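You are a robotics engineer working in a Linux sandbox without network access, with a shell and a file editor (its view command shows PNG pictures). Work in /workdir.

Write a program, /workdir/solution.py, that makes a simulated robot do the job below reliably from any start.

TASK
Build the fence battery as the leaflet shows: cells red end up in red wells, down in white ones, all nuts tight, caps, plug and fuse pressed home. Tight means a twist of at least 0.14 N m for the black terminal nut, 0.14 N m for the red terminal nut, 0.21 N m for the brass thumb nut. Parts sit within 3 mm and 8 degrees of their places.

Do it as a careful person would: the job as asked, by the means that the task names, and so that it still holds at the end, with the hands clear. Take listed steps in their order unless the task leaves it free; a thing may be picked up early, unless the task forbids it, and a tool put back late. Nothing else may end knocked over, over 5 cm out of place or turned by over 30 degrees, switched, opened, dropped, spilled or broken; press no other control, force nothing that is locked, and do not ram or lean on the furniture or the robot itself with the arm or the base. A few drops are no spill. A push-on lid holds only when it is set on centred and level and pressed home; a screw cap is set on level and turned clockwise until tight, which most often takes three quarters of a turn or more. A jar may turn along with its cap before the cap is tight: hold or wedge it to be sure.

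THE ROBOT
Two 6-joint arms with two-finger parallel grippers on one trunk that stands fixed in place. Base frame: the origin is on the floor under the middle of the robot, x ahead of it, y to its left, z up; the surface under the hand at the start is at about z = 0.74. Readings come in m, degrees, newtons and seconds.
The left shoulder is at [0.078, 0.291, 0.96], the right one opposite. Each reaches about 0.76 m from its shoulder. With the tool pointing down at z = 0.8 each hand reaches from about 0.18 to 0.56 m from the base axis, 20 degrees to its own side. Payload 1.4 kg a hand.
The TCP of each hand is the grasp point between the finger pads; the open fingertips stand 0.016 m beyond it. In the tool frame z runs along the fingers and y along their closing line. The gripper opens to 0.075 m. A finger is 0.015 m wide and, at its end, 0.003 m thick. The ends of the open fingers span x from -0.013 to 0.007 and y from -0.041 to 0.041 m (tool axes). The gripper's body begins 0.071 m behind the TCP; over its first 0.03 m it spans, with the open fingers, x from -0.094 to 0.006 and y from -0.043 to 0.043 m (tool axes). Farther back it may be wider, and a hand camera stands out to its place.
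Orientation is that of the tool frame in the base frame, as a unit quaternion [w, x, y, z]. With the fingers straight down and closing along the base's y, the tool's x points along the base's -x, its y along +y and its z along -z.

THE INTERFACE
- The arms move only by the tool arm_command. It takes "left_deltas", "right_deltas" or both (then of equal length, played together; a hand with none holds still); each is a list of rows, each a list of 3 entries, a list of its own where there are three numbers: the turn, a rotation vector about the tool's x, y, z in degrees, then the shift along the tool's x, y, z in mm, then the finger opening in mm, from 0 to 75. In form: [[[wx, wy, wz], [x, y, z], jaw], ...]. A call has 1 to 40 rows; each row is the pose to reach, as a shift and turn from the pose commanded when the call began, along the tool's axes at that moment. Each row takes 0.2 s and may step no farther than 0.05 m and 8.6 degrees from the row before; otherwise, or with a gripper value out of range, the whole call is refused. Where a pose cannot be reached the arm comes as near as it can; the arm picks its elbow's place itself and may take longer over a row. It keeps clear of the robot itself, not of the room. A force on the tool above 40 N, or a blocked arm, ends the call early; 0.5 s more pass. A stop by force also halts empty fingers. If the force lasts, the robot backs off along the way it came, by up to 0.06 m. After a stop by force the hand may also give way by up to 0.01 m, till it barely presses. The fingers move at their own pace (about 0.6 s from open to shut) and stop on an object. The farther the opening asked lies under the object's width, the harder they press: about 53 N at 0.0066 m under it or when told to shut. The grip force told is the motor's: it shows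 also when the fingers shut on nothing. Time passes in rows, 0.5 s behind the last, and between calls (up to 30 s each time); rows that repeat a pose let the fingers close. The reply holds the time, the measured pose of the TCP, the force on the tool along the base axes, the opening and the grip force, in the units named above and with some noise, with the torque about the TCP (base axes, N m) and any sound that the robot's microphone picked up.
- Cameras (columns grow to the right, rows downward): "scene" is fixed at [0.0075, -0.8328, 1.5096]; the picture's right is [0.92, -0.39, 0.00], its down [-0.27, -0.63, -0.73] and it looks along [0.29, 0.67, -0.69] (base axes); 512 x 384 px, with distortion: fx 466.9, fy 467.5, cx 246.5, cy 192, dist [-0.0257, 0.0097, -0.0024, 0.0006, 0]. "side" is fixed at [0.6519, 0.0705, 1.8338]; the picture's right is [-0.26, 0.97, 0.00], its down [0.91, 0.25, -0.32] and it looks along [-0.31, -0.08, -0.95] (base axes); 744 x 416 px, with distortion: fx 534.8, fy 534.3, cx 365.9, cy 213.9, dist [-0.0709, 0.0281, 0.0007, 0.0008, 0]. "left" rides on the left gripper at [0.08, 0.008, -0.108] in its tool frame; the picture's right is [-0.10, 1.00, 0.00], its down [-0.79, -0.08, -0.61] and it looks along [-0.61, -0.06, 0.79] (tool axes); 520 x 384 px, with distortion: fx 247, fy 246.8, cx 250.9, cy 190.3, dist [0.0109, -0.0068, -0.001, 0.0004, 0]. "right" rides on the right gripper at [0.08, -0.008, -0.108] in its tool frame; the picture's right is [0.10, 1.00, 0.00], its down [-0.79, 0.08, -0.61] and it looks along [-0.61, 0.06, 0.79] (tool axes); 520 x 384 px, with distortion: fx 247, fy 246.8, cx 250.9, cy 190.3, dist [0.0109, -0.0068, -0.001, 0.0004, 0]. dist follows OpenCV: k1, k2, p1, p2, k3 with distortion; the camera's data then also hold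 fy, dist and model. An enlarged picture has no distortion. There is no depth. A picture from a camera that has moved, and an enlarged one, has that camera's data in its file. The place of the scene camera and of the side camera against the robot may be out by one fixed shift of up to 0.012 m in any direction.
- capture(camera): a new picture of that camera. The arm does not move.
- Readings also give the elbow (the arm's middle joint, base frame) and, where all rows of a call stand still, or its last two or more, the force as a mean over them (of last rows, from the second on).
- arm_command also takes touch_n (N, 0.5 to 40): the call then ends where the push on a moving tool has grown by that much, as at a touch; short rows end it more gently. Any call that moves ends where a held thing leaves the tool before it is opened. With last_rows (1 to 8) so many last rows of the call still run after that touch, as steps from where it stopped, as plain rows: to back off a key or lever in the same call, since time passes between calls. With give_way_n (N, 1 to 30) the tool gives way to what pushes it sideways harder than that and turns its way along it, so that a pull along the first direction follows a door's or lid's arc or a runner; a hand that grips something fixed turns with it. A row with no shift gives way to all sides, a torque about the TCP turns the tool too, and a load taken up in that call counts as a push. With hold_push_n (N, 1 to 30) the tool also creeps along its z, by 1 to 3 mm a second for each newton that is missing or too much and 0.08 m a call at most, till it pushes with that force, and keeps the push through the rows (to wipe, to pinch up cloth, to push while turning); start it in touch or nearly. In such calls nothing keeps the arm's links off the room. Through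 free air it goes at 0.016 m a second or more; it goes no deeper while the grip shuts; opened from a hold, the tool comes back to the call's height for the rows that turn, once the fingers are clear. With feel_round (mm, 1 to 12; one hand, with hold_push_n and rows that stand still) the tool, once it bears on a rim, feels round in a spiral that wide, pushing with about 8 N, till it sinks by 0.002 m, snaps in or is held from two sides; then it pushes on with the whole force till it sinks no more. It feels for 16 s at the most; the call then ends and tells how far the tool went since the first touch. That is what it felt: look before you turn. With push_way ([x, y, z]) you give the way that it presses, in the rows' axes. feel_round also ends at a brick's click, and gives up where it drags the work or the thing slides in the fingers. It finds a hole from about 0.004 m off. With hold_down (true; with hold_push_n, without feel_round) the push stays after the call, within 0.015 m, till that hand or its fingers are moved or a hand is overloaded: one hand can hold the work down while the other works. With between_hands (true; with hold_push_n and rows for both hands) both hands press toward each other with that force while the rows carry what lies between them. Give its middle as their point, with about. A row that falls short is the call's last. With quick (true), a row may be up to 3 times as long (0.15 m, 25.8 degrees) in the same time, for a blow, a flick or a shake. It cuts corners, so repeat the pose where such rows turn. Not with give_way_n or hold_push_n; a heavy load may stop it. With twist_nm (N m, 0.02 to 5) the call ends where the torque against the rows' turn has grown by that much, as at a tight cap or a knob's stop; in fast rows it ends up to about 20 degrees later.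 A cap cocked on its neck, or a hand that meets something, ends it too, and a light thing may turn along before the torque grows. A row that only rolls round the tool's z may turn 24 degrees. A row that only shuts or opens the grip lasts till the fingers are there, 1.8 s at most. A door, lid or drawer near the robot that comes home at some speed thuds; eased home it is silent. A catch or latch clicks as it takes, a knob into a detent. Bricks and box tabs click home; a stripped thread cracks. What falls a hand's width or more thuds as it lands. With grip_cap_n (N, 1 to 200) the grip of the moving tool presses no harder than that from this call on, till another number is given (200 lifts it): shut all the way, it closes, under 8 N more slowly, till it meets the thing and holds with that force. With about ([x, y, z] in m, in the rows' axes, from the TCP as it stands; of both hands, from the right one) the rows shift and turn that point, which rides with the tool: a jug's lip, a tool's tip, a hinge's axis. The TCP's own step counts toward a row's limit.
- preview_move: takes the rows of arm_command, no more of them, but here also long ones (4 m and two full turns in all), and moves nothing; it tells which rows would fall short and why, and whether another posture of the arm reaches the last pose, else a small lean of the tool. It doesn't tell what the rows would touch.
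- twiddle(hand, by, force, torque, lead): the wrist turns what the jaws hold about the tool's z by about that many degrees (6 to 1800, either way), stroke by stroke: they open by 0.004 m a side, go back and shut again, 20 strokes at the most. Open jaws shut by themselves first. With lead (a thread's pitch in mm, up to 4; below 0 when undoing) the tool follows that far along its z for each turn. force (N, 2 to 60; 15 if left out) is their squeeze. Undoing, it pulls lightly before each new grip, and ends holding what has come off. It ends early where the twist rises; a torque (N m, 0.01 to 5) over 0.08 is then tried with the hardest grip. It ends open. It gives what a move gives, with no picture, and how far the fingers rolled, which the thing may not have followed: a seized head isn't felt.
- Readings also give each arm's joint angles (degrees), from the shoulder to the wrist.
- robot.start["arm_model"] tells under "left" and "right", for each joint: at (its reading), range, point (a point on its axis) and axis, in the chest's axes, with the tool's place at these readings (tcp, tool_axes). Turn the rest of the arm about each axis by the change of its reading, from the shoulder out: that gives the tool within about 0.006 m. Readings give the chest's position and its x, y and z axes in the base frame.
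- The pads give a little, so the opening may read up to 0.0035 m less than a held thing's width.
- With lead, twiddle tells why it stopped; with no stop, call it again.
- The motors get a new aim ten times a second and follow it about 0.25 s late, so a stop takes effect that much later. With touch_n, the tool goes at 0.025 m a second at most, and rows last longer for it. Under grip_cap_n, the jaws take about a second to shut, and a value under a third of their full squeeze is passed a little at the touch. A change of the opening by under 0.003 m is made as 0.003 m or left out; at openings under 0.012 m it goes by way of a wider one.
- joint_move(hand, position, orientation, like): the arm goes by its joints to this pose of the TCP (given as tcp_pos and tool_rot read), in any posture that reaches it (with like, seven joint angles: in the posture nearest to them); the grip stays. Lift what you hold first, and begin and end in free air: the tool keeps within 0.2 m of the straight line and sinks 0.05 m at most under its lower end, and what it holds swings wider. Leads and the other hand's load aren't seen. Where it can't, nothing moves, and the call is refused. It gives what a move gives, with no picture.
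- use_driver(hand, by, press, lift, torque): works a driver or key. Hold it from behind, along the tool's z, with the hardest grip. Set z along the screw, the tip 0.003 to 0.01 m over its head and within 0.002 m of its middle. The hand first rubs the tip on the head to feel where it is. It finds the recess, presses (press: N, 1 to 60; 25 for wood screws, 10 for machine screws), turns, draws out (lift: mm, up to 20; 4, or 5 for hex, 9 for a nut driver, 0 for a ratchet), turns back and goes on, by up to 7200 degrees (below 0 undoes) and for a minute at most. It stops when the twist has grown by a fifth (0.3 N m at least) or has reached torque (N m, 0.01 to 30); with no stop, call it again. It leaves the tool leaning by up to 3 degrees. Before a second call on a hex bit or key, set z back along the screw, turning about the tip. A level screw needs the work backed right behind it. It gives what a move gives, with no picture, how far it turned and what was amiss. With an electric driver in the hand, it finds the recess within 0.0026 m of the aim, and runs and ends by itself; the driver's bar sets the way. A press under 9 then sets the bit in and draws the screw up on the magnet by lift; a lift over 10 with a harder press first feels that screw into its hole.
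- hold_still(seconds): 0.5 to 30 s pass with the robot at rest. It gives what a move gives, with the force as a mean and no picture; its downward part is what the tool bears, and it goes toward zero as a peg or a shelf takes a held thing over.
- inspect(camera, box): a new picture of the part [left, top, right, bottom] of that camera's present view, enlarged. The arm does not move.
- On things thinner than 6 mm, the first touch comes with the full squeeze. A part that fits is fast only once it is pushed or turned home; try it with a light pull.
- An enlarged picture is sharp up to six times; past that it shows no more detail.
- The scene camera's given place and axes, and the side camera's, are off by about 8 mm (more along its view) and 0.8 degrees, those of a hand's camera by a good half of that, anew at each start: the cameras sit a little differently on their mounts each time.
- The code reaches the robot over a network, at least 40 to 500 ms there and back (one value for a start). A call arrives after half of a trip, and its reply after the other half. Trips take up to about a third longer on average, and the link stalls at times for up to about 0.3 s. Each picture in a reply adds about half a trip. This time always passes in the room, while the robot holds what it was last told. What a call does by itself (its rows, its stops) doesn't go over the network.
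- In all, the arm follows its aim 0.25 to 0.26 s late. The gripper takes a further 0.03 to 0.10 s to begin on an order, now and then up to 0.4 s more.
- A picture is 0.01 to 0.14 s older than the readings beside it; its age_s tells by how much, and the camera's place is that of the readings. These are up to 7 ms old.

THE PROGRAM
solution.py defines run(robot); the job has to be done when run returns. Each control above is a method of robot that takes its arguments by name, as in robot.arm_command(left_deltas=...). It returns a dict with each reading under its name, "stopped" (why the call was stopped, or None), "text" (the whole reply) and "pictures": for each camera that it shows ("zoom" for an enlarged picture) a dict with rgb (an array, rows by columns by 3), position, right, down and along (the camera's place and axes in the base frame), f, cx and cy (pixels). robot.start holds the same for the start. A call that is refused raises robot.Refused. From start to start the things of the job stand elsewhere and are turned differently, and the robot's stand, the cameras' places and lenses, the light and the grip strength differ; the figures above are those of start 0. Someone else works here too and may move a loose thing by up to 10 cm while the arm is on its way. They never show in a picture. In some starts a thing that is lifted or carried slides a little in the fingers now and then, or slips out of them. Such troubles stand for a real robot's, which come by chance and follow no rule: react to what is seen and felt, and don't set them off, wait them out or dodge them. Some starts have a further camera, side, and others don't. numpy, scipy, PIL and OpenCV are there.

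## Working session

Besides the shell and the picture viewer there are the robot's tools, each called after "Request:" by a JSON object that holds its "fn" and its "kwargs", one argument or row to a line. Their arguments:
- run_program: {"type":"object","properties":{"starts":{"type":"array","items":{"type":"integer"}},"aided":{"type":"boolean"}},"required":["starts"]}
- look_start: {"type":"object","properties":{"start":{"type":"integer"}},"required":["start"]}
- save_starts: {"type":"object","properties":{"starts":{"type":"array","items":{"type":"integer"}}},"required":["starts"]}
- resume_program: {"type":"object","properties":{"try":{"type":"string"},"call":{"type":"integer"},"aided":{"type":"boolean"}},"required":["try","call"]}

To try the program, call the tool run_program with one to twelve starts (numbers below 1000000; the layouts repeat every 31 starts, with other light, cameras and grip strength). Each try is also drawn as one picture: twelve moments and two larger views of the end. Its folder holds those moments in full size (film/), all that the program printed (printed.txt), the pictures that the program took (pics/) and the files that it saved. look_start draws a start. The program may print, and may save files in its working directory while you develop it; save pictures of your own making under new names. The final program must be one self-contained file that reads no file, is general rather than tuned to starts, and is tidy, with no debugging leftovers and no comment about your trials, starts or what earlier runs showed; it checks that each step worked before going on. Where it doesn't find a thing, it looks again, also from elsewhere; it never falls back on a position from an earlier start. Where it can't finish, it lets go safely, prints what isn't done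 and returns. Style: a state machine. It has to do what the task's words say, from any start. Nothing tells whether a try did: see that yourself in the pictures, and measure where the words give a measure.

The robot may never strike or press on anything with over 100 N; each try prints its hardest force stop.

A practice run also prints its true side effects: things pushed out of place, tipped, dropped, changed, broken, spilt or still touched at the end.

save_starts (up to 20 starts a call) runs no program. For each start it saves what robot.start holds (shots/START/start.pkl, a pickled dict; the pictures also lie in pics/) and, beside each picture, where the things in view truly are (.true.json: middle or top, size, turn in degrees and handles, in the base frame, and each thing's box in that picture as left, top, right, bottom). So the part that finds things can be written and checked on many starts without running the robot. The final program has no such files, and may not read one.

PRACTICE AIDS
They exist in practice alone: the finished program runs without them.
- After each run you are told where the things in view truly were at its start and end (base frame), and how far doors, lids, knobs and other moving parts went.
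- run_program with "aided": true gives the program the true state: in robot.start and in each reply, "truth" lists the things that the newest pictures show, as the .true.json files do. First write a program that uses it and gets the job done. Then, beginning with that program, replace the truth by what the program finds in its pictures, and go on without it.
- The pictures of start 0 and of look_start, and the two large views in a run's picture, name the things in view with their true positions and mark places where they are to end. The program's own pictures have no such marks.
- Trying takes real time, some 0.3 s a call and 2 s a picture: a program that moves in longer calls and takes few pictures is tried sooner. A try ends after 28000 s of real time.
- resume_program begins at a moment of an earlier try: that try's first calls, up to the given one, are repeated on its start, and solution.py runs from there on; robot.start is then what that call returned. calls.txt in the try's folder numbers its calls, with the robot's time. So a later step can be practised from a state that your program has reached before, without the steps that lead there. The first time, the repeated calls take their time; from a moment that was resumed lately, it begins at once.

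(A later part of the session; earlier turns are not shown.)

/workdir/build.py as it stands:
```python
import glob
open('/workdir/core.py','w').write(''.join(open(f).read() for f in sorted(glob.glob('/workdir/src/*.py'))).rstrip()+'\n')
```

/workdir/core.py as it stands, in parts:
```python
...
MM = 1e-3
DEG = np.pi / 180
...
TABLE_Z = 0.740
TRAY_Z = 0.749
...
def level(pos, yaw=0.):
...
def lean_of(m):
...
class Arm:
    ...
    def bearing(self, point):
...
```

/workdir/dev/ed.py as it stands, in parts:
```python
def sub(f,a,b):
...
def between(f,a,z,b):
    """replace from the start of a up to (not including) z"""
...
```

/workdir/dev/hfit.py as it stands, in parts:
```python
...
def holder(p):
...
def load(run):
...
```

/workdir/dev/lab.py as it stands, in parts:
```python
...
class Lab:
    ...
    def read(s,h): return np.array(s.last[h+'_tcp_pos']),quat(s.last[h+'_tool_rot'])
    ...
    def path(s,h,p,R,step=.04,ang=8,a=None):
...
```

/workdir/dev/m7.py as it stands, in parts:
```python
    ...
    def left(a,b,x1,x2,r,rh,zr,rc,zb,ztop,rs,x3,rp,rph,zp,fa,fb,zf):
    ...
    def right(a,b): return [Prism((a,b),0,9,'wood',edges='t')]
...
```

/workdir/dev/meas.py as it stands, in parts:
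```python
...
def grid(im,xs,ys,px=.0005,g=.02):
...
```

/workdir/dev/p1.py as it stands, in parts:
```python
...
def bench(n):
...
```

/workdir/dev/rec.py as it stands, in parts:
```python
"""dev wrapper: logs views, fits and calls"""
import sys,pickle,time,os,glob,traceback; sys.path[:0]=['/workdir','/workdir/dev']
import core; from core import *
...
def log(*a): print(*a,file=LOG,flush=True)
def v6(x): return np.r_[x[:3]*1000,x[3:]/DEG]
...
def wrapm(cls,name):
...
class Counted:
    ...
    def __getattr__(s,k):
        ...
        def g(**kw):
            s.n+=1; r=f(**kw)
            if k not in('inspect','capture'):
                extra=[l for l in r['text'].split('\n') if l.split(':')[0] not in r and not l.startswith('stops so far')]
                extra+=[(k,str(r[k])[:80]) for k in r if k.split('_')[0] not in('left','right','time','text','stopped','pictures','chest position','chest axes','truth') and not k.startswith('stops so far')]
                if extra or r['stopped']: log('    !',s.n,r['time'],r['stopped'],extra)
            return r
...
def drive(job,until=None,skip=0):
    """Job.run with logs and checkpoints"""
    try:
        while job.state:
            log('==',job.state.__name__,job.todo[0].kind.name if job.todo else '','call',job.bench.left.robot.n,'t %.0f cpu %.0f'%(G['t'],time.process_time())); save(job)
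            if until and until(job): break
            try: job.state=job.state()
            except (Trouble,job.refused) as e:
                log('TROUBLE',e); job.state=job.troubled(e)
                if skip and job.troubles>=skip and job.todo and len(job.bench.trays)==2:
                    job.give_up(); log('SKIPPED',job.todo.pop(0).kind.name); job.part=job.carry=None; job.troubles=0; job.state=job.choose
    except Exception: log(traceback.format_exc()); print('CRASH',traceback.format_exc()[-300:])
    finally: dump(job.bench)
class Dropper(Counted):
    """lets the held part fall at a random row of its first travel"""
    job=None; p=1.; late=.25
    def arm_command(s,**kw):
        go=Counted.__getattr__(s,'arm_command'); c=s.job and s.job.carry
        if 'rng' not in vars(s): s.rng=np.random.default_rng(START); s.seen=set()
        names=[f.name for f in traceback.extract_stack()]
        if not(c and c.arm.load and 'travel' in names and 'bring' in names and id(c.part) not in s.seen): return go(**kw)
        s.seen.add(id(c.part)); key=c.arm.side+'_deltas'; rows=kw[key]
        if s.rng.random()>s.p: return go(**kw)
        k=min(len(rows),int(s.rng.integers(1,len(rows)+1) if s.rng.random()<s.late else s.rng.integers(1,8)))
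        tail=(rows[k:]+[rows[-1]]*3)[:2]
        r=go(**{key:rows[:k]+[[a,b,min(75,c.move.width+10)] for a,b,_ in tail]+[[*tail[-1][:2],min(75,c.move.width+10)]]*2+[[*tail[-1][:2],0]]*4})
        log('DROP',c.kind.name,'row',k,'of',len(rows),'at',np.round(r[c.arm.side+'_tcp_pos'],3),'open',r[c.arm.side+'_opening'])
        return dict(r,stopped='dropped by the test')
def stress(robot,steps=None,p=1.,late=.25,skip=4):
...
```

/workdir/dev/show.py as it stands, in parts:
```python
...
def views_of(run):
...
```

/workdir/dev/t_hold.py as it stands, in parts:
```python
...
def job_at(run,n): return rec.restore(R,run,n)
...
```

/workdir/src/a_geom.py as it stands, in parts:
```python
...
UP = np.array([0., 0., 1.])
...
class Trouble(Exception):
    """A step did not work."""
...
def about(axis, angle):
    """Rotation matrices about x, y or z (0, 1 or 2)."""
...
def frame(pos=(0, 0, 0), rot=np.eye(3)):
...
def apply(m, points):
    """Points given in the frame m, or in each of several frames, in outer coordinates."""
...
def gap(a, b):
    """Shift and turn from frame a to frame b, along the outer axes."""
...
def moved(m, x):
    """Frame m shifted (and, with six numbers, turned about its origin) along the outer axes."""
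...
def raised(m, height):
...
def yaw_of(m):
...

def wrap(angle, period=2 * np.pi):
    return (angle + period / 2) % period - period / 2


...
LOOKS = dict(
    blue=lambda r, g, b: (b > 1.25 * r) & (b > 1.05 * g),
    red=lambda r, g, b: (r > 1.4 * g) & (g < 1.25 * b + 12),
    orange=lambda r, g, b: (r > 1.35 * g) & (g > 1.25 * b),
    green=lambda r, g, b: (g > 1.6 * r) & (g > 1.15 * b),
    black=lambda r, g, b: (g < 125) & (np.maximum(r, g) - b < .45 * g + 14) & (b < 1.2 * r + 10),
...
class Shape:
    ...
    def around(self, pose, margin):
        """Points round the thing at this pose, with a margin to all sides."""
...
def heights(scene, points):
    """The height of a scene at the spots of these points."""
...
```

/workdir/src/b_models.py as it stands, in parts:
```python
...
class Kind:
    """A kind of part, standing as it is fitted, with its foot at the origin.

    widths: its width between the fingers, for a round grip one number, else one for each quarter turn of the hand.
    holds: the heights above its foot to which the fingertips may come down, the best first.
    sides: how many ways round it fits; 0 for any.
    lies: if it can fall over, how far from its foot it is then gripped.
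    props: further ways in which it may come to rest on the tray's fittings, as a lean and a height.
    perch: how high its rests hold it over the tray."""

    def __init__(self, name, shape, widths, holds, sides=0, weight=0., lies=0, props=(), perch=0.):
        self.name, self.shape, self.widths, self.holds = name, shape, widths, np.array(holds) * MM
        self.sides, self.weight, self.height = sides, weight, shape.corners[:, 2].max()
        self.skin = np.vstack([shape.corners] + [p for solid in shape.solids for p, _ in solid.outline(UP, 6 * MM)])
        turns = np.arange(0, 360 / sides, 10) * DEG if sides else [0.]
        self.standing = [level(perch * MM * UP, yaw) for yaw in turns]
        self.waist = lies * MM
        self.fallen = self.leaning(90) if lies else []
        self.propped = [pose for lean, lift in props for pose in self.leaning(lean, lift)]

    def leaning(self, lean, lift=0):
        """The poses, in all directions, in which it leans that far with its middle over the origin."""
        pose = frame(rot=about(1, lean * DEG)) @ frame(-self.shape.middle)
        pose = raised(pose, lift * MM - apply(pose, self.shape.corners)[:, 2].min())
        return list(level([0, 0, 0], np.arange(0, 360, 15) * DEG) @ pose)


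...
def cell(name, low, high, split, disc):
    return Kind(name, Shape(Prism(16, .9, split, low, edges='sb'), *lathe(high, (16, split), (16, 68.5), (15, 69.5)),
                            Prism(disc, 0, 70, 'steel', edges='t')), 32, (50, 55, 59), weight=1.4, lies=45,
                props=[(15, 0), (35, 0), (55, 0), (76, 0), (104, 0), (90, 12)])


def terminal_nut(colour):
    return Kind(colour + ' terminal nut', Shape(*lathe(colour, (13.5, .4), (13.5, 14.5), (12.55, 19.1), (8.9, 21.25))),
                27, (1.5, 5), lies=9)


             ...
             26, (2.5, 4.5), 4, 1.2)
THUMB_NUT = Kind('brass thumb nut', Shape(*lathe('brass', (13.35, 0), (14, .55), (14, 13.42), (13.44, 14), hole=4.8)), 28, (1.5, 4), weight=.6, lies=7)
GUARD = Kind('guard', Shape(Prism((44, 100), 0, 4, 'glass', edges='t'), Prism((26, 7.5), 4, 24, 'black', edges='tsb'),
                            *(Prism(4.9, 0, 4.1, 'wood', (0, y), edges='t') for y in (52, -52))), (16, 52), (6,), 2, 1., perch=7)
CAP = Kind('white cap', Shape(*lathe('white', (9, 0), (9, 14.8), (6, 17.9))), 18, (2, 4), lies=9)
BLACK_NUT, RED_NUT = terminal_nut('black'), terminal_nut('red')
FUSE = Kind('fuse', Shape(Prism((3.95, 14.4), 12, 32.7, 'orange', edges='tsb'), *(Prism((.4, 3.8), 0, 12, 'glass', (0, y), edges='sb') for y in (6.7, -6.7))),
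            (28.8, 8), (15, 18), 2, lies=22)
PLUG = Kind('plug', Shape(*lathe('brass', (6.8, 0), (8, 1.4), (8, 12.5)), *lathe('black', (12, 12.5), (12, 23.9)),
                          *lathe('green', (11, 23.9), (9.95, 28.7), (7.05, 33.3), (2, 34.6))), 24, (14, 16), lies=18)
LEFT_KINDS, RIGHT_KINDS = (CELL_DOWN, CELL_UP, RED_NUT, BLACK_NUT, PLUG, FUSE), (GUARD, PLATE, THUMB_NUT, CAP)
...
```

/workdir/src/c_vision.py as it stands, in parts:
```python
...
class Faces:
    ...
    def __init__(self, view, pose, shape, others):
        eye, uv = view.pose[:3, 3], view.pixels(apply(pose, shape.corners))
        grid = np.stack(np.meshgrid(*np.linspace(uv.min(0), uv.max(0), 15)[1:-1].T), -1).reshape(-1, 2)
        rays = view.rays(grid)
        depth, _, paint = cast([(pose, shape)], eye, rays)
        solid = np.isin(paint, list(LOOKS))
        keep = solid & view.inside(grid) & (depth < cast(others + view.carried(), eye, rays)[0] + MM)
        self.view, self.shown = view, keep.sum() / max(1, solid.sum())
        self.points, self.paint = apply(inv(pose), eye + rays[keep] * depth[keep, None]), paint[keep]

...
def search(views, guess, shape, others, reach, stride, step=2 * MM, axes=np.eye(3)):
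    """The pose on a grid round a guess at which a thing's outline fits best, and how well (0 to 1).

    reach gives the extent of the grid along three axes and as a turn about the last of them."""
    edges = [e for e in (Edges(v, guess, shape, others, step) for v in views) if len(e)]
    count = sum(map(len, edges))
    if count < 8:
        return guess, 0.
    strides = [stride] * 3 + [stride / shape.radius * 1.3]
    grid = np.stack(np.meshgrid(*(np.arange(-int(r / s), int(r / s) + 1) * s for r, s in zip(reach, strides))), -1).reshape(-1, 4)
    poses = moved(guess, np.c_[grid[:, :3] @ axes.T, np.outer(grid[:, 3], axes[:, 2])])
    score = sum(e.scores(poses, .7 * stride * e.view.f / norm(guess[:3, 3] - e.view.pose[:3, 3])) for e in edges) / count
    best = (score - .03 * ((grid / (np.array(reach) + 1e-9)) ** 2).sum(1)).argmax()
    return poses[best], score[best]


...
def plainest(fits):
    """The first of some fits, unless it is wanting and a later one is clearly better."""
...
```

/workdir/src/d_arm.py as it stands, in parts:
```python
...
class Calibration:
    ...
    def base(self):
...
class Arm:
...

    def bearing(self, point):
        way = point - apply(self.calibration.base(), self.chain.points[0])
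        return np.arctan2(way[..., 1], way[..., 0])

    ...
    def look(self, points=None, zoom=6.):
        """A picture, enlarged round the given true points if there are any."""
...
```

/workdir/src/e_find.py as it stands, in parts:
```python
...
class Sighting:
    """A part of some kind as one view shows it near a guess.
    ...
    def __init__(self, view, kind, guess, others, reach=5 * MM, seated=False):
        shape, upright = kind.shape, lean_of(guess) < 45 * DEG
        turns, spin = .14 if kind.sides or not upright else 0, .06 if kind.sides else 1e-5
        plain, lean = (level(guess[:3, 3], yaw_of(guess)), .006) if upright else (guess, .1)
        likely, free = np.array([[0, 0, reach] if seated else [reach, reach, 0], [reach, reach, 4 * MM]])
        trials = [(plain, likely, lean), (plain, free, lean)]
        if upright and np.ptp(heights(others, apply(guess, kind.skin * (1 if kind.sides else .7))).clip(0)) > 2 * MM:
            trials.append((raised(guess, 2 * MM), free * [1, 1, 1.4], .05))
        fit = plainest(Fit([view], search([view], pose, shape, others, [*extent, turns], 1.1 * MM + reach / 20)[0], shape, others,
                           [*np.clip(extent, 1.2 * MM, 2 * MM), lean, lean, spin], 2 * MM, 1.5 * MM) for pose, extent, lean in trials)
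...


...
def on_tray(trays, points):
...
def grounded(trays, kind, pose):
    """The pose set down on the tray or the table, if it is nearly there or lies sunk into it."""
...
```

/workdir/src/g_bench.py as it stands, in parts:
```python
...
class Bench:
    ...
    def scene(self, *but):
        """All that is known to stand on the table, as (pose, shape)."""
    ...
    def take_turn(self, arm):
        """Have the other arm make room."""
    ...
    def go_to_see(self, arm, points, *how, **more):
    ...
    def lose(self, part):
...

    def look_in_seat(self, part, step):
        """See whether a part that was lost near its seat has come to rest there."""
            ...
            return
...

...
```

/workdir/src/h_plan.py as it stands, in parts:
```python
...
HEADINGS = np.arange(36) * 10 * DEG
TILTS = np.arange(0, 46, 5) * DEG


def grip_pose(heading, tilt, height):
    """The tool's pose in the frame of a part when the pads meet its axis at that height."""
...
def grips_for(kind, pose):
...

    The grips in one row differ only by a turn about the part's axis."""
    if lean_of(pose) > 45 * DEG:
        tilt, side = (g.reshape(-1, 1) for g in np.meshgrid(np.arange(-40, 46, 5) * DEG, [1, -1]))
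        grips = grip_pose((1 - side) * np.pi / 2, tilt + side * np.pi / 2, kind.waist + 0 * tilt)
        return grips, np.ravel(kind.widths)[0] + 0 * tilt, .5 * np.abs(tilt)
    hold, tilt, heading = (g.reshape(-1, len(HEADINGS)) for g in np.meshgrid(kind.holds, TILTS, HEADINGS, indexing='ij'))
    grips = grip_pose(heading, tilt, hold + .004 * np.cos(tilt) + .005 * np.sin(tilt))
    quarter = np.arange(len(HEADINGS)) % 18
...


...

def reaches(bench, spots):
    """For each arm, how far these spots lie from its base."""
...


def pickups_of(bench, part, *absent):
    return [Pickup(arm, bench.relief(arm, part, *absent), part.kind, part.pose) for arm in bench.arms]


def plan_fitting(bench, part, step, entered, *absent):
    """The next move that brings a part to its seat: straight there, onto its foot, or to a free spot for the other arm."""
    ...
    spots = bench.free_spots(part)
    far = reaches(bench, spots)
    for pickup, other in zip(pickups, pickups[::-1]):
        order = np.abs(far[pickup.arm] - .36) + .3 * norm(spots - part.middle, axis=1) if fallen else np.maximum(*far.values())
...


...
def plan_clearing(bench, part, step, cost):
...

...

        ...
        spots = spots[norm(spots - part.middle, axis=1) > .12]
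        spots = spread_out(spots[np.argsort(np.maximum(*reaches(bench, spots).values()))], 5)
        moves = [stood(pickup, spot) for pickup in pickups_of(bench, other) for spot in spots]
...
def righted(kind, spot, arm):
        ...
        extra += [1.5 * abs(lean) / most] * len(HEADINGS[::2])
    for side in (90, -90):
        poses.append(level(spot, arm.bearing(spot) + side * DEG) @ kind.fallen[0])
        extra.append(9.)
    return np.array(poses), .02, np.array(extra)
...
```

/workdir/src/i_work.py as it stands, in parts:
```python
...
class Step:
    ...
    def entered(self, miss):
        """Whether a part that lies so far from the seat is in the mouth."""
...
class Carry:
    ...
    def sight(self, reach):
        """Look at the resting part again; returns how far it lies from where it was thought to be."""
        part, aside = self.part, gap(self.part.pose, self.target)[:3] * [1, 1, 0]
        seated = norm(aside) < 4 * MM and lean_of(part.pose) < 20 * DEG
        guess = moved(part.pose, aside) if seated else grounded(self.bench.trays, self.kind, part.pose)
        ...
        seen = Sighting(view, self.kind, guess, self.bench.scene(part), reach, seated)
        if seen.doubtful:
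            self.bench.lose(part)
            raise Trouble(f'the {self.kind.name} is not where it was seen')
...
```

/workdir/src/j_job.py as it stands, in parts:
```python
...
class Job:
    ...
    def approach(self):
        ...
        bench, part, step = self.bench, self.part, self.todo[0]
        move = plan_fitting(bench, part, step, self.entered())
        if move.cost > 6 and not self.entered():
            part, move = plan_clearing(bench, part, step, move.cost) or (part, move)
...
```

```bash
cd /workdir && cat > /tmp/e.py <<'E'
import sys; sys.path[:0]=['/workdir/dev']
from ed import *
sub('src/b_models.py',"lies: if it can fall over, how far from its foot it is then gripped.","lies: if it can fall over, how far from its foot it may then be gripped, the best first.")
sub('src/b_models.py',"weight=0., lies=0, props","weight=0., lies=(), props")
sub('src/b_models.py',"self.waist = lies * MM","self.waists = np.array(lies) * MM")
sub('src/b_models.py',"lies=45,","lies=(45, 35, 54, 25, 16),")
sub('src/b_models.py',"27, (1.5, 5), lies=9)","27, (1.5, 5), lies=[9])")
sub('src/b_models.py',"weight=.6, lies=7)","weight=.6, lies=[7])")
sub('src/b_models.py',"(2, 4), lies=9)","(2, 4), lies=[9])")
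sub('src/b_models.py',"lies=22)","lies=[22])")
sub('src/b_models.py',"lies=18)","lies=[18])")
between('src/h_plan.py','''    if lean_of(pose) > 45 * DEG:
        tilt, side''','''    hold, tilt, heading =''','''    if lean_of(pose) > 45 * DEG:
        rolls = [0.] if kind.sides else ROLLS
        waist, tilt, side, roll = (g.reshape(-1, len(rolls)) for g in np.meshgrid(kind.waists, np.arange(-40, 46, 5) * DEG, [1, -1], rolls, indexing='ij'))
        grips = grip_pose((1 - side) * np.pi / 2 + roll, tilt + side * np.pi / 2, waist)
        return grips, np.ravel(kind.widths)[0] + 0 * tilt, .5 * np.abs(tilt) + 3 * np.abs(roll) + 40 * np.abs(waist - kind.waists[0])
''')
sub('src/h_plan.py','''TILTS = np.arange(0, 46, 5) * DEG
''','''TILTS = np.arange(0, 46, 5) * DEG
ROLLS = np.arange(-30, 31, 10) * DEG
''')
sub('src/h_plan.py','''    for side in (90, -90):
        poses.append(level(spot, arm.bearing(spot) + side * DEG) @ kind.fallen[0])
''','''    for side, roll in product((90, -90), [0.] if kind.sides else ROLLS):
        poses.append(level(spot, arm.bearing(spot) + side * DEG) @ kind.fallen[0] @ level([0, 0, 0], roll))
''')
E
cat dev/ed.py; python3 /tmp/e.py && python3 build.py && grep -n "hold, tilt, heading" src/h_plan.py && (python3 dev/t_lie.py 0 > /tmp/o1 & python3 dev/t_lie.py 1 > /tmp/o2; wait; cat /tmp/o1 /tmp/o2)
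```

```text
def sub(f,a,b):
    f='/workdir/'+f; s=open(f).read(); assert s.count(a)==1,(f,a,s.count(a)); open(f,'w').write(s.replace(a,b))
def between(f,a,z,b):
    """replace from the start of a up to (not including) z"""
    f='/workdir/'+f; s=open(f).read(); assert s.count(a)==1,(f,a,s.count(a)); i=s.index(a); j=s.index(z,i+1) if z else len(s); open(f,'w').write(s[:i]+b+s[j:])
24:    hold, tilt, heading = (g.reshape(-1, len(HEADINGS)) for g in np.meshgrid(kind.holds, TILTS, HEADINGS, indexing='ij'))
038_start1 far 0.50 1 1 1 1 1 1 1 1 1 1 1 2 3 3 10 10 cpu 2.0
038_start4 far 0.60 1 1 1 1 1 1 1 1 3 3 4 10 10 10 11 12 cpu 2.0
038_start13 far 0.49 1 1 1 1 1 1 1 1 1 1 1 2 2 2 3 10 cpu 2.3
038_start16 far 0.55 1 1 1 1 1 1 1 1 1 1 2 2 2 2 10 10 cpu 2.6
038_start21 far 0.62 1 1 1 1 1 1 1 1 2 2 4 5 10 10 10 11 cpu 1.7
040_start6 far 0.51 1 1 1 1 1 1 1 1 2 2 3 3 3 3 5 10 cpu 2.1
040_start10 far 0.54 1 1 1 1 1 1 1 1 2 2 2 3 3 4 10 10 cpu 1.7
038_start2 far 0.63 1 1 1 1 1 1 2 2 2 3 4 10 10 10 10 inf cpu 1.8
038_start8 far 0.60 1 1 1 1 1 1 1 1 1 2 3 4 10 10 12 14 cpu 2.2
038_start15 far 0.59 1 1 1 1 1 1 1 1 1 1 2 2 2 2 4 10 cpu 2.3
038_start20 far 0.56 1 1 1 1 1 1 1 1 1 2 2 3 4 5 10 10 cpu 2.3
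038_start23 far 0.65 1 1 2 2 2 2 3 3 4 5 10 10 11 11 13 inf cpu 1.1
040_start7 far 0.59 1 1 1 1 1 2 2 2 3 3 3 4 10 10 11 12 cpu 2.0
040_start11 far 0.54 1 1 1 1 1 1 1 1 2 2 2 2 2 2 10 10 cpu 2.0
```

```bash
cd /workdir && cat > /tmp/e.py <<'E'
import sys; sys.path[:0]=['/workdir/dev']
from ed import *
sub('src/a_geom.py','''def wrap(angle''','''def askew(m):
    return lean_of(m) > 25 * DEG


def wrap(angle''')
sub('src/c_vision.py','''        solid = np.isin(paint, list(LOOKS))
''','''        solid = np.isin(paint, list(LOOKS)) & ~(askew(pose) & (paint == 'steel'))
''')
sub('src/c_vision.py','''    poses = moved(guess, np.c_[grid[:, :3] @ axes.T, np.outer(grid[:, 3], axes[:, 2])])
''','''    pivot = frame(shape.middle * UP)
    poses = moved(guess @ pivot, np.c_[grid[:, :3] @ axes.T, np.outer(grid[:, 3], axes[:, 2])]) @ inv(pivot)
''')
between('src/e_find.py','''        shape, upright = kind.shape''','''        fit = plainest(Fit''','''        shape, upright, pivot = kind.shape, not askew(guess), frame(kind.shape.middle)
        turns, spin = (.14 if kind.sides else 0) if upright else .24, .06 if kind.sides else 1e-5
        plain, lean = (level(guess[:3, 3], yaw_of(guess)), .006) if upright else (guess, .1)
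        likely, free = np.array([[0, 0, reach] if seated else [reach, reach, 0], [reach, reach, 4 * MM]])
        trials = [(plain, likely, lean), (plain, free, lean)]
        if upright and np.ptp(heights(others, apply(guess, kind.skin * (1 if kind.sides else .7))).clip(0)) > 2 * MM:
            trials.append((raised(guess, 2 * MM), free * [1, 1, 1.4], .05))
        if not upright and kind.propped:
            trials += [(guess @ pivot @ frame(rot=about(1, tip)) @ inv(pivot), likely, lean) for tip in (-.22, .22)]
''')
sub('src/g_bench.py','''    def look_in_seat(self''','''    def examine(self, part):
        """Look closely, if need be from several sides, at a part that lies askew."""
        arm, best = min(self.arms, key=lambda arm: abs(arm.reach(part.middle) - .3)), None
        self.take_turn(arm)
        for heading, slant in (0, 0), (60, 20), (-60, 20):
            points = part.kind.shape.around(part.pose, .018)
            if self.go_to_see(arm, points, .21, heading * DEG, slant * DEG):
                seen = Sighting(arm.look(points), part.kind, part.pose, self.scene(part), .012)
                if seen.score > (best.score if best else .3):
                    best, part.pose = seen, grounded(self.trays, part.kind, seen.pose)
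            if best and best.score > .65:
                break
        if best is None:
            self.lose(part)
            raise Trouble(f'the {part.kind.name} does not lie where it was seen')

    def look_in_seat(self''')
sub('src/d_arm.py','''    def bearing(self, point):''','''    def reach(self, point):
        return norm((point - apply(self.calibration.base(), self.chain.points[0]))[..., :2], axis=-1)

    def bearing(self, point):''')
between('src/h_plan.py','def reaches(','def pickups_of','')
sub('src/h_plan.py','''    far = reaches(bench, spots)
''','''    far = {arm: arm.reach(spots) for arm in bench.arms}
''')
sub('src/h_plan.py','''np.maximum(*reaches(bench, spots).values())''','''np.maximum(bench.left.reach(spots), bench.right.reach(spots))''')
sub('src/i_work.py','''        if seen.doubtful:
''','''        if askew(part.pose) and seen.score < .4:
            return 0.
        if seen.doubtful:
''')
sub('src/i_work.py','''returns how far it lies from where it was thought to be."""''','''returns how far it lies from where it was thought to be.

        A part that lies askew has been examined, and may show badly from so near."""''')
sub('src/j_job.py','''        move = plan_fitting(bench, part, step, self.entered())
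''','''        if askew(part.pose):
            bench.examine(part)
        move = plan_fitting(bench, part, step, self.entered())
''')
E
python3 /tmp/e.py && python3 build.py && cat > dev/x.py <<'E'
from t_hold import *
import re,time
for run in sys.argv[1:]:
    d,get=views_of(run); L=open(f'/workdir/runs/{run}/log.txt').read().split('\n'); ck=None
    for l in L:
        if l.startswith('== '): ck=int(l.split('call')[1].split()[0]); st=l.split()[1]
        m=re.match(r'  sight (\d+) ([\d.]+) \(fit ([\d.]+)',l)
        if m and st=='approach':
            v=get(int(m[1])); pose,name,_=v.drawn[0]
            if lean_of(pose)<.5: continue
            job=job_at(run,ck); p=job.part
            if p.pose is None or lean_of(p.pose)<.5: continue
            t=time.process_time(); s=Sighting(v,p.kind,grounded(job.bench.trays,p.kind,p.pose),job.bench.scene(p),10*MM)
            print(run,m[1],'old',m[2],m[3],'new %.2f %.2f'%(s.score,s.fit),rec.v6(gap(p.pose,s.pose)).round(1),'cpu %.1f'%(time.process_time()-t))
E
python3 dev/x.py 040_start6 040_start7 > /tmp/o1 & python3 dev/x.py 040_start10 040_start11 > /tmp/o2; wait; cat /tmp/o1 /tmp/o2
```

```text
040_start6 67 old 0.15 0.28 new 0.38 0.20 [15.9 -8.9 -3.   1.  -0.4 13.7] cpu 0.6
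040_start6 75 old 0.68 0.72 new 0.68 0.50 [-0.5  1.3 -5.6 -3.1  0.4 -0.2] cpu 0.4
040_start6 77 old 0.60 0.74 new 0.71 0.27 [-0.7 -0.8 -0.3  2.4 -0.3  0.2] cpu 0.4
040_start6 86 old 0.72 0.77 new 0.73 0.27 [ 0.   3.6 -9.9  1.1 -0.4  1.4] cpu 0.5
040_start6 114 old 0.07 0.16 new 0.60 0.16 [ -1.1 -15.5 -13.3  -8.1  17.9 -12.5] cpu 0.4
040_start6 125 old 0.34 0.23 new 0.71 0.42 [  3.8   2.9 -11.6  15.9  -4.4  17.5] cpu 0.4
040_start6 126 old 0.70 0.71 new 0.69 0.34 [  2.3   4.4 -10.9  10.   -1.    1.8] cpu 0.3
040_start6 127 old 0.74 0.75 new 0.74 0.76 [ 0.1  0.4 -0.7  1.6 -0.1  0.2] cpu 0.1
040_start6 184 old 0.42 0.75 new 0.72 0.74 [-1.5  0.8 -2.1 -1.   5.6 -2.9] cpu 0.1
040_start6 238 old 0.11 0.50 new 0.43 0.42 [ 3.3 -1.1  0.5 -0.1  0.7 -0. ] cpu 0.4
040_start6 446 old 0.20 0.44 new 0.12 0.25 [ 5.1 -4.   0.2  0.7 -4.8 -0.2] cpu 0.3
040_start6 447 old 0.17 0.61 new 0.49 0.42 [ 4.  -1.9 -2.6  0.2 -1.6 -0.9] cpu 0.3
040_start7 62 old 0.59 0.76 new 0.53 0.73 [ 4.2 -1.   1.3 -0.1  2.1 -1.7] cpu 0.1
040_start7 66 old 0.68 0.71 new 0.67 0.66 [-1.3 -0.1 -0.9 -0.6 -0.7 -2. ] cpu 0.3
040_start7 212 old 0.40 0.70 new 0.67 0.35 [ 5.5 -1.3  0.9  0.4 -0.1  0.4] cpu 0.4
040_start7 216 old 0.54 0.62 new 0.51 0.30 [ 2.  -2.4 -1.9  0.1  0.2 -0. ] cpu 0.4
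040_start7 225 old 0.65 0.69 new 0.65 0.36 [ 1.7 -1.6 -1.2  0.  -1.6 -0.6] cpu 0.4
040_start7 290 old 0.48 0.62 new 0.41 0.33 [ 1.   1.4 -2.1  0.4  0.4 -0.1] cpu 0.4
040_start10 483 old 0.80 0.81 new 0.78 0.80 [-5.9  2.1 -4.  -1.3  0.9 -1.7] cpu 0.1
040_start10 518 old 0.30 0.67 new 0.59 0.40 [-3.2 -2.2 -1.5  0.2 -0.2 -0.2] cpu 0.4
040_start10 543 old 0.14 0.24 new 0.19 0.23 [  3.6 -15.5  -1.6   0.6   1.8 -11.1] cpu 0.5
040_start11 63 old 0.38 0.79 new 0.77 0.78 [ 1.8  0.5 -0.6 -0.4  0.  -0.7] cpu 0.1
040_start11 258 old 0.46 0.62 new 0.52 0.34 [-1.4  0.5 -3.  -0.8  2.  -0.3] cpu 0.6
040_start11 285 old 0.59 0.65 new 0.61 0.63 [-2.7  7.3  7.3  3.4 -0.5  1.9] cpu 0.4
040_start11 286 old 0.55 0.59 new 0.56 0.42 [-1.4 -5.2  3.2 -1.4  0.1 -1.1] cpu 0.4
040_start11 295 old 0.67 0.70 new 0.72 0.76 [-4.7  6.6  9.2  6.8 -1.   2.7] cpu 0.4
040_start11 296 old 0.27 0.73 new 0.72 0.73 [ 1.2  0.8  1.3  0.9 -0.1  0.3] cpu 0.1
040_start11 300 old 0.74 0.76 new 0.73 0.75 [-0.7  0.2  0.1  0.2 -0.1 -0.2] cpu 0.1
```

```bash
cd /workdir && cat > /tmp/e.py <<'E'
import sys; sys.path[:0]=['/workdir/dev']
from ed import *
between('src/e_find.py','def on_tray(','def vacancy','''def on_tray(trays, points, margin=6 * MM):
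    return np.any([(np.abs(apply(inv(pose), points)[..., :2]) < shape.solids[0].size + margin).all(-1) for pose, shape in trays], 0)


def grounded(trays, kind, pose):
    """The pose set down on the tray or the table, if it is nearly there or lies sunk into it."""
    corners = apply(pose, kind.shape.corners)
    drop = (np.where(on_tray(trays, corners, -3 * MM), TRAY_Z, TABLE_Z) - corners[:, 2]).max()
    flat = abs(np.sin(2 * lean_of(pose))) < .08
    return raised(pose, drop * (flat and abs(drop) < 5 * MM or askew(pose) and drop > 0))


''')
E
python3 /tmp/e.py && python3 build.py; python3 dev/x.py 040_start6 040_start7 > /tmp/o1 & python3 dev/x.py 040_start10 040_start11 > /tmp/o2; wait; cat /tmp/o1 /tmp/o2 | cut -c10-90
```

```text
6 67 old 0.15 0.28 new 0.38 0.20 [15.9 -8.9 -3.   1.  -0.4 13.7] cpu 0.5
6 75 old 0.68 0.72 new 0.68 0.50 [-0.5  1.3 -5.6 -3.1  0.4 -0.2] cpu 0.4
6 77 old 0.60 0.74 new 0.73 0.74 [-0.8 -1.5 -0.7  2.2 -0.3  0.2] cpu 0.1
6 86 old 0.72 0.77 new 0.73 0.27 [ 0.   3.6 -9.9  1.1 -0.4  1.4] cpu 0.5
6 114 old 0.07 0.16 new 0.60 0.16 [ -1.1 -15.5 -13.3  -8.1  17.9 -12.5] cpu 0.5
6 125 old 0.34 0.23 new 0.71 0.42 [  3.8   2.9 -11.6  15.9  -4.4  17.5] cpu 0.5
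6 126 old 0.70 0.71 new 0.75 0.32 [  2.6   5.2 -12.6  12.2  -0.6   2.1] cpu 0.4
6 127 old 0.74 0.75 new 0.78 0.79 [ 0.2  0.8 -1.6  2.4 -0.2  0.3] cpu 0.1
6 184 old 0.42 0.75 new 0.72 0.74 [-1.5  0.8 -2.1 -1.   5.6 -2.9] cpu 0.1
6 238 old 0.11 0.50 new 0.43 0.42 [ 3.3 -1.1  0.5 -0.1  0.7 -0. ] cpu 0.4
6 446 old 0.20 0.44 new 0.12 0.25 [ 5.1 -4.   0.2  0.7 -4.8 -0.2] cpu 0.5
6 447 old 0.17 0.61 new 0.49 0.42 [ 4.  -1.9 -2.6  0.2 -1.6 -0.9] cpu 0.4
7 62 old 0.59 0.76 new 0.53 0.73 [ 4.2 -1.   1.3 -0.1  2.1 -1.7] cpu 0.1
7 66 old 0.68 0.71 new 0.67 0.66 [-1.3 -0.1 -0.9 -0.6 -0.7 -2. ] cpu 0.4
7 212 old 0.40 0.70 new 0.67 0.35 [ 5.5 -1.3  0.9  0.4 -0.1  0.4] cpu 0.5
7 216 old 0.54 0.62 new 0.51 0.30 [ 2.  -2.4 -1.9  0.1  0.2 -0. ] cpu 0.5
7 225 old 0.65 0.69 new 0.65 0.36 [ 1.7 -1.6 -1.2  0.  -1.6 -0.6] cpu 0.5
7 290 old 0.48 0.62 new 0.41 0.33 [ 1.   1.4 -2.1  0.4  0.4 -0.1] cpu 0.5
10 483 old 0.80 0.81 new 0.78 0.80 [-5.9  2.1 -4.  -1.3  0.9 -1.7] cpu 0.1
10 518 old 0.30 0.67 new 0.59 0.40 [-3.2 -2.2 -1.5  0.2 -0.2 -0.2] cpu 0.4
10 543 old 0.14 0.24 new 0.19 0.23 [  3.6 -15.5  -1.6   0.6   1.8 -11.1] cpu 0.4
11 63 old 0.38 0.79 new 0.77 0.78 [ 1.8  0.5 -0.6 -0.4  0.  -0.7] cpu 0.1
11 258 old 0.46 0.62 new 0.60 0.36 [-0.8  0.7 -2.9 -0.3  0.7 -0.2] cpu 0.5
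11 285 old 0.59 0.65 new 0.67 0.59 [-3.3  1.5 10.2  2.6 -0.4  1.3] cpu 0.4
11 286 old 0.55 0.59 new 0.52 0.42 [-1.3 -4.4  3.2  0.5 -0.2 -0.9] cpu 0.4
11 295 old 0.67 0.70 new 0.69 0.66 [-4.9  4.9  9.4  3.9 -0.6  2.8] cpu 0.4
11 296 old 0.27 0.73 new 0.74 0.74 [ 1.1  0.4  0.7  0.6 -0.1  0.3] cpu 0.1
11 300 old 0.74 0.76 new 0.73 0.75 [-0.7  0.2  0.1  0.2 -0.1 -0.2] cpu 0.1
```

```bash
cd /workdir && cat > /tmp/e.py <<'E'
import sys; sys.path[:0]=['/workdir/dev']
from ed import *
sub('dev/rec.py',"log('SKIPPED',job.todo.pop(0).kind.name); job.part=job.carry=None;","log('SKIPPED',job.todo.pop(0).kind.name); retire(job); job.part=job.carry=None;")
sub('dev/rec.py',"class Dropper(","""def retire(job):
    if job.part and job.part.pose is None: job.bench.parts.remove(job.part)
    elif job.part: job.part.fitted=True
@wrapm(Bench,'examine')
def _(f,s,part):
    try: f(s,part)
    finally:
        if part.pose is not None:
            T=[t for t in G.get('truth',[]) if 'middle' in t]; m=part.middle; H=G.get('H')
            off=0 if H is None else (np.array(H)-s.holder[:3,3])*[1,1,0]
            t=min(T,key=lambda t:norm(t['middle']-m-off),default=None)
            log('  EXAMINED',(m*1000).round(),'lean %.0f'%(lean_of(part.pose)/DEG),t and (t['name'],((m+off-t['middle'])*1000).round(1)))
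class Dropper(""")
sub('dev/rec.py',"            s.n+=1; r=f(**kw)\n","""            s.n+=1; r=f(**kw)
            if r.get('truth'):
                G['truth']=r['truth']; G['H']=next((t['middle'] for t in r['truth'] if t.get('name')=='cell holder'),G.get('H'))
""")
E
python3 /tmp/e.py; python3 -c "
import json,glob
print(str(json.load(open(glob.glob('/workdir/shots/3/**/*right.true.json',recursive=True)[0])))[:500])"
cat > solution.py <<'E'
import sys; sys.path[:0]=['/workdir/dev']
from rec import *
def run(robot):
    stress(robot,range(8),p=.75,late=.0,skip=4)
E
cp -r src bak/041
```

```text
{'time_s': 0.0, 'things': [{'name': 'cell holder', 'centre': [0.499, -0.034, 0.806], 'size': [0.27, 0.17, 0.131], 'yaw': -91.0, 'tilt': 0, 'foot_top_z': [0.74, 0.871], 'box': [373, 176, 523, 287]}, {'name': 'lithium cell', 'centre': [0.646, 0.172, 0.784], 'size': [0.032, 0.032, 0.07], 'yaw': -91.0, 'tilt': 0, 'foot_top_z': [0.749, 0.819], 'box': [485, 270, 523, 302]}, {'name': 'lithium cell', 'centre': [0.581, 0.173, 0.784], 'size': [0.032, 0.032, 0.07], 'yaw': 89.0, 'tilt': 180, 'foot_top_z': [
```

```bash
cd /workdir && cat > /tmp/e.py <<'E'
import sys; sys.path[:0]=['/workdir/dev']
from ed import *
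sub('dev/rec.py',"if 'middle' in t]","if 'centre' in t]")
sub('dev/rec.py',"norm(t['middle']-m-off)","norm(t['centre']-m-off)")
sub('dev/rec.py',"(t['name'],((m+off-t['middle'])*1000).round(1))","(t['name'],t.get('tilt'),((m+off-t['centre'])*1000).round(1))")
sub('dev/rec.py',"""G['truth']=r['truth']; G['H']=next((t['middle'] for t in r['truth'] if t.get('name')=='cell holder'),G.get('H'))""","""T=r['truth']; T=T.get('things',[]) if isinstance(T,dict) else T; G['truth']=T=[t for t in T if isinstance(t,dict)]; G['H']=next((t.get('centre') for t in T if t.get('name')=='cell holder'),G.get('H'))""")
E
python3 /tmp/e.py && python3 -c "
import sys,os; sys.path[:0]=['/workdir/dev']; os.chdir('/tmp'); import rec"
```

```text
(no output)
```

Request:
{"fn": "run_program", "kwargs": {
  "starts": [12,14,2],
  "aided": true
}}

```text
start 12: the program ran to its end; ended at 1267 s after 695 calls; force stops 0; side effects: none; picture: runs/041_start12/film.png
truly, at the start (base frame, m): cell holder middle [0.437, -0.09, 0.806], turned -93.0 degrees; lithium cell middle [0.588, 0.118, 0.784], turned -90.0 degrees; lithium cell middle [0.523, 0.118, 0.784], turned 90.0 degrees; lithium cell middle [0.588, 0.18, 0.784], turned -90.0 degrees; lithium cell middle [0.523, 0.18, 0.784], turned 90.0 degrees; lithium cell middle [0.588, 0.242, 0.784], turned -90.0 degrees; lithium cell middle [0.523, 0.242, 0.784], turned 90.0 degrees; lithium cell middle [0.588, 0.304, 0.784], turned -90.0 degrees; lithium cell middle [0.523, 0.304, 0.784], turned 90.0 degrees; copper link plate middle [0.502, -0.328, 0.757], turned -92.0 degrees; copper link plate middle [0.497, -0.448, 0.757], turned -92.0 degrees; clear terminal guard middle [0.595, -0.392, 0.769], turned -92.0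 degrees; black terminal nut middle [0.438, 0.304, 0.759], turned -90.0 degrees; red terminal nut middle [0.438, 0.242, 0.759], turned -90.0 degrees; brass thumb nut middle [0.393, -0.29, 0.756], turned 103.0 degrees; white stud cap middle [0.424, -0.429, 0.758], turned 87.0 degrees
truly, at the end (base frame, m): cell holder middle [0.437, -0.09, 0.806], turned -93.0 degrees; lithium cell middle [0.49, -0.016, 0.791], turned -125.0 degrees; lithium cell middle [0.488, -0.065, 0.791], turned 177.0 degrees; lithium cell middle [0.485, -0.12, 0.791], turned 157.0 degrees; lithium cell middle [0.439, -0.062, 0.791], turned -39.0 degrees; lithium cell middle [0.443, -0.015, 0.791], turned -33.0 degrees; lithium cell middle [0.483, -0.169, 0.791], turned -64.0 degrees; lithium cell middle [0.437, -0.118, 0.791], turned -134.0 degrees; lithium cell middle [0.435, -0.166, 0.791], turned 135.0 degrees; copper link plate middle [0.502, -0.328, 0.757], turned -92.0 degrees; copper link plate middle [0.497, -0.448, 0.757], turned -92.0 degrees; clear terminal guard middle [0.595, -0.392, 0.769], turned -92.0 degrees; black terminal nut middle [0.437, 0.305, 0.759], turned -90.0 degrees; red terminal nut middle [0.437, 0.242, 0.759], turned -90.0 degrees; brass thumb nut middle [0.393, -0.29, 0.756], turned 103.0 degrees; white stud cap middle [0.424, -0.429, 0.758], turned 87.0 degrees
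Trouble: the left arm was stopped on its way
Trouble: the left arm was stopped on its way
Trouble: the left arm was stopped on its way
Trouble: the left arm was stopped on its way
Trouble: the right arm was stopped on its way
Trouble: the left arm was stopped on its way
Trouble: the left arm was stopped on its way

start 14: the program ran to its end; ended at 1298 s after 722 calls; force stops 0; side effects: pack cell was dropped, not set down; pack cell was dropped, not set down; pack cell was dropped, not set down; pack cell was dropped, not set down; picture: runs/041_start14/film.png
truly, at the start (base frame, m): cell holder middle [0.444, -0.08, 0.806], turned -91.0 degrees; lithium cell middle [0.563, 0.122, 0.784], turned -90.0 degrees; lithium cell middle [0.498, 0.121, 0.784], turned 90.0 degrees; lithium cell middle [0.562, 0.184, 0.784], turned -90.0 degrees; lithium cell middle [0.497, 0.183, 0.784], turned 90.0 degrees; lithium cell middle [0.562, 0.246, 0.784], turned -90.0 degrees; lithium cell middle [0.497, 0.245, 0.784], turned 90.0 degrees; lithium cell middle [0.561, 0.308, 0.784], turned -90.0 degrees; lithium cell middle [0.496, 0.307, 0.784], turned 90.0 degrees; copper link plate middle [0.443, -0.32, 0.757], turned -90.0 degrees; copper link plate middle [0.443, -0.44, 0.757], turned -90.0 degrees; clear terminal guard middle [0.538, -0.38, 0.769], turned -90.0 degrees; black terminal nut middle [0.411, 0.307, 0.759], turned -90.0 degrees; red terminal nut middle [0.412, 0.245, 0.759], turned -90.0 degrees; brass thumb nut middle [0.363, -0.284, 0.756], turned -90.0 degrees; white stud cap middle [0.381, -0.389, 0.758], turned -150.0 degrees
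truly, at the end (base frame, m): cell holder middle [0.444, -0.08, 0.806], turned -91.0 degrees; lithium cell middle [0.495, -0.005, 0.791], turned -179.0 degrees; lithium cell middle [0.447, -0.052, 0.791], turned -133.0 degrees; lithium cell middle [0.493, -0.11, 0.791], turned -176.0 degrees; lithium cell middle [0.495, -0.053, 0.791], turned -63.0 degrees; lithium cell middle [0.447, -0.004, 0.791], turned -129.0 degrees; lithium cell middle [0.445, -0.157, 0.791], turned 154.0 degrees; lithium cell middle [0.446, -0.108, 0.791], turned -32.0 degrees; lithium cell middle [0.493, -0.157, 0.791], turned -167.0 degrees; copper link plate middle [0.443, -0.32, 0.757], turned -90.0 degrees; copper link plate middle [0.443, -0.44, 0.757], turned -90.0 degrees; clear terminal guard middle [0.538, -0.38, 0.769], turned -90.0 degrees; black terminal nut middle [0.41, 0.306, 0.759], turned -86.0 degrees; red terminal nut middle [0.41, 0.245, 0.759], turned -83.0 degrees; brass thumb nut middle [0.363, -0.284, 0.756], turned -90.0 degrees; white stud cap middle [0.381, -0.389, 0.758], turned -150.0 degrees
Trouble: the left arm was stopped on its way
Trouble: the left arm was stopped on its way
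Trouble: the left arm was stopped on its way
Trouble: the left arm was stopped on its way
Trouble: the left arm was stopped on its way
Trouble: no arm can take the cell, red end down where it lies
Trouble: the left arm was stopped on its way

start 2: the program ran to its end; ended at 1972 s after 1192 calls; force stops 1, the hardest at 40 N; side effects: pack cell on the floor; picture: runs/041_start2/film.png
truly, at the start (base frame, m): cell holder middle [0.534, -0.084, 0.806], turned -91.0 degrees; lithium cell middle [0.637, 0.122, 0.784], turned -91.0 degrees; lithium cell middle [0.572, 0.123, 0.784], turned 89.0 degrees; lithium cell middle [0.638, 0.184, 0.784], turned -91.0 degrees; lithium cell middle [0.573, 0.185, 0.784], turned 89.0 degrees; lithium cell middle [0.639, 0.246, 0.784], turned -91.0 degrees; lithium cell middle [0.574, 0.247, 0.784], turned 89.0 degrees; lithium cell middle [0.64, 0.308, 0.784], turned -91.0 degrees; lithium cell middle [0.576, 0.309, 0.784], turned 89.0 degrees; copper link plate middle [0.548, -0.338, 0.757], turned -88.0 degrees; copper link plate middle [0.552, -0.458, 0.757], turned -88.0 degrees; clear terminal guard middle [0.687, -0.441, 0.768], turned 72.0 degrees; black terminal nut middle [0.491, 0.311, 0.759], turned -91.0 degrees; red terminal nut middle [0.489, 0.249, 0.759], turned -91.0 degrees; brass thumb nut middle [0.452, -0.285, 0.756], turned 136.0 degrees; white stud cap middle [0.444, -0.457, 0.758], turned 129.0 degrees
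truly, at the end (base frame, m): cell holder middle [0.534, -0.084, 0.806], turned -91.0 degrees; lithium cell middle [0.584, -0.009, 0.791], turned -120.0 degrees; lithium cell middle [0.599, 0.312, 0.016], turned -148.0 degrees; lithium cell middle [0.583, -0.113, 0.791], turned -150.0 degrees; lithium cell middle [0.582, -0.16, 0.791], turned 21.0 degrees; lithium cell middle [0.536, -0.007, 0.791], turned 128.0 degrees; lithium cell middle [0.536, -0.055, 0.791], turned 96.0 degrees; lithium cell middle [0.535, -0.111, 0.791], turned -141.0 degrees; lithium cell middle [0.535, -0.16, 0.791], turned -81.0 degrees; copper link plate middle [0.548, -0.338, 0.757], turned -88.0 degrees; copper link plate middle [0.552, -0.458, 0.757], turned -88.0 degrees; clear terminal guard middle [0.687, -0.441, 0.768], turned 72.0 degrees; black terminal nut middle [0.49, 0.313, 0.759], turned -93.0 degrees; red terminal nut middle [0.488, 0.248, 0.759], turned -90.0 degrees; brass thumb nut middle [0.452, -0.285, 0.756], turned 136.0 degrees; white stud cap middle [0.444, -0.457, 0.758], turned 129.0 degrees
Trouble: the left arm was stopped on its way
Trouble: the left arm was stopped on its way
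Trouble: the left arm was stopped on its way
Trouble: the left arm was stopped on its way
Trouble: the left arm was stopped on its way
Trouble: the left arm was stopped on its way
Trouble: the cell, red end down does not lie where it was seen
Trouble: a cell, red end down was not found
Trouble: a cell, red end down was not found
Not done: cell, red end down; cell, red end down; cell, red end down; cell, red end down
Trouble: the left arm was stopped on its way
Trouble: the left arm was stopped on its way
```

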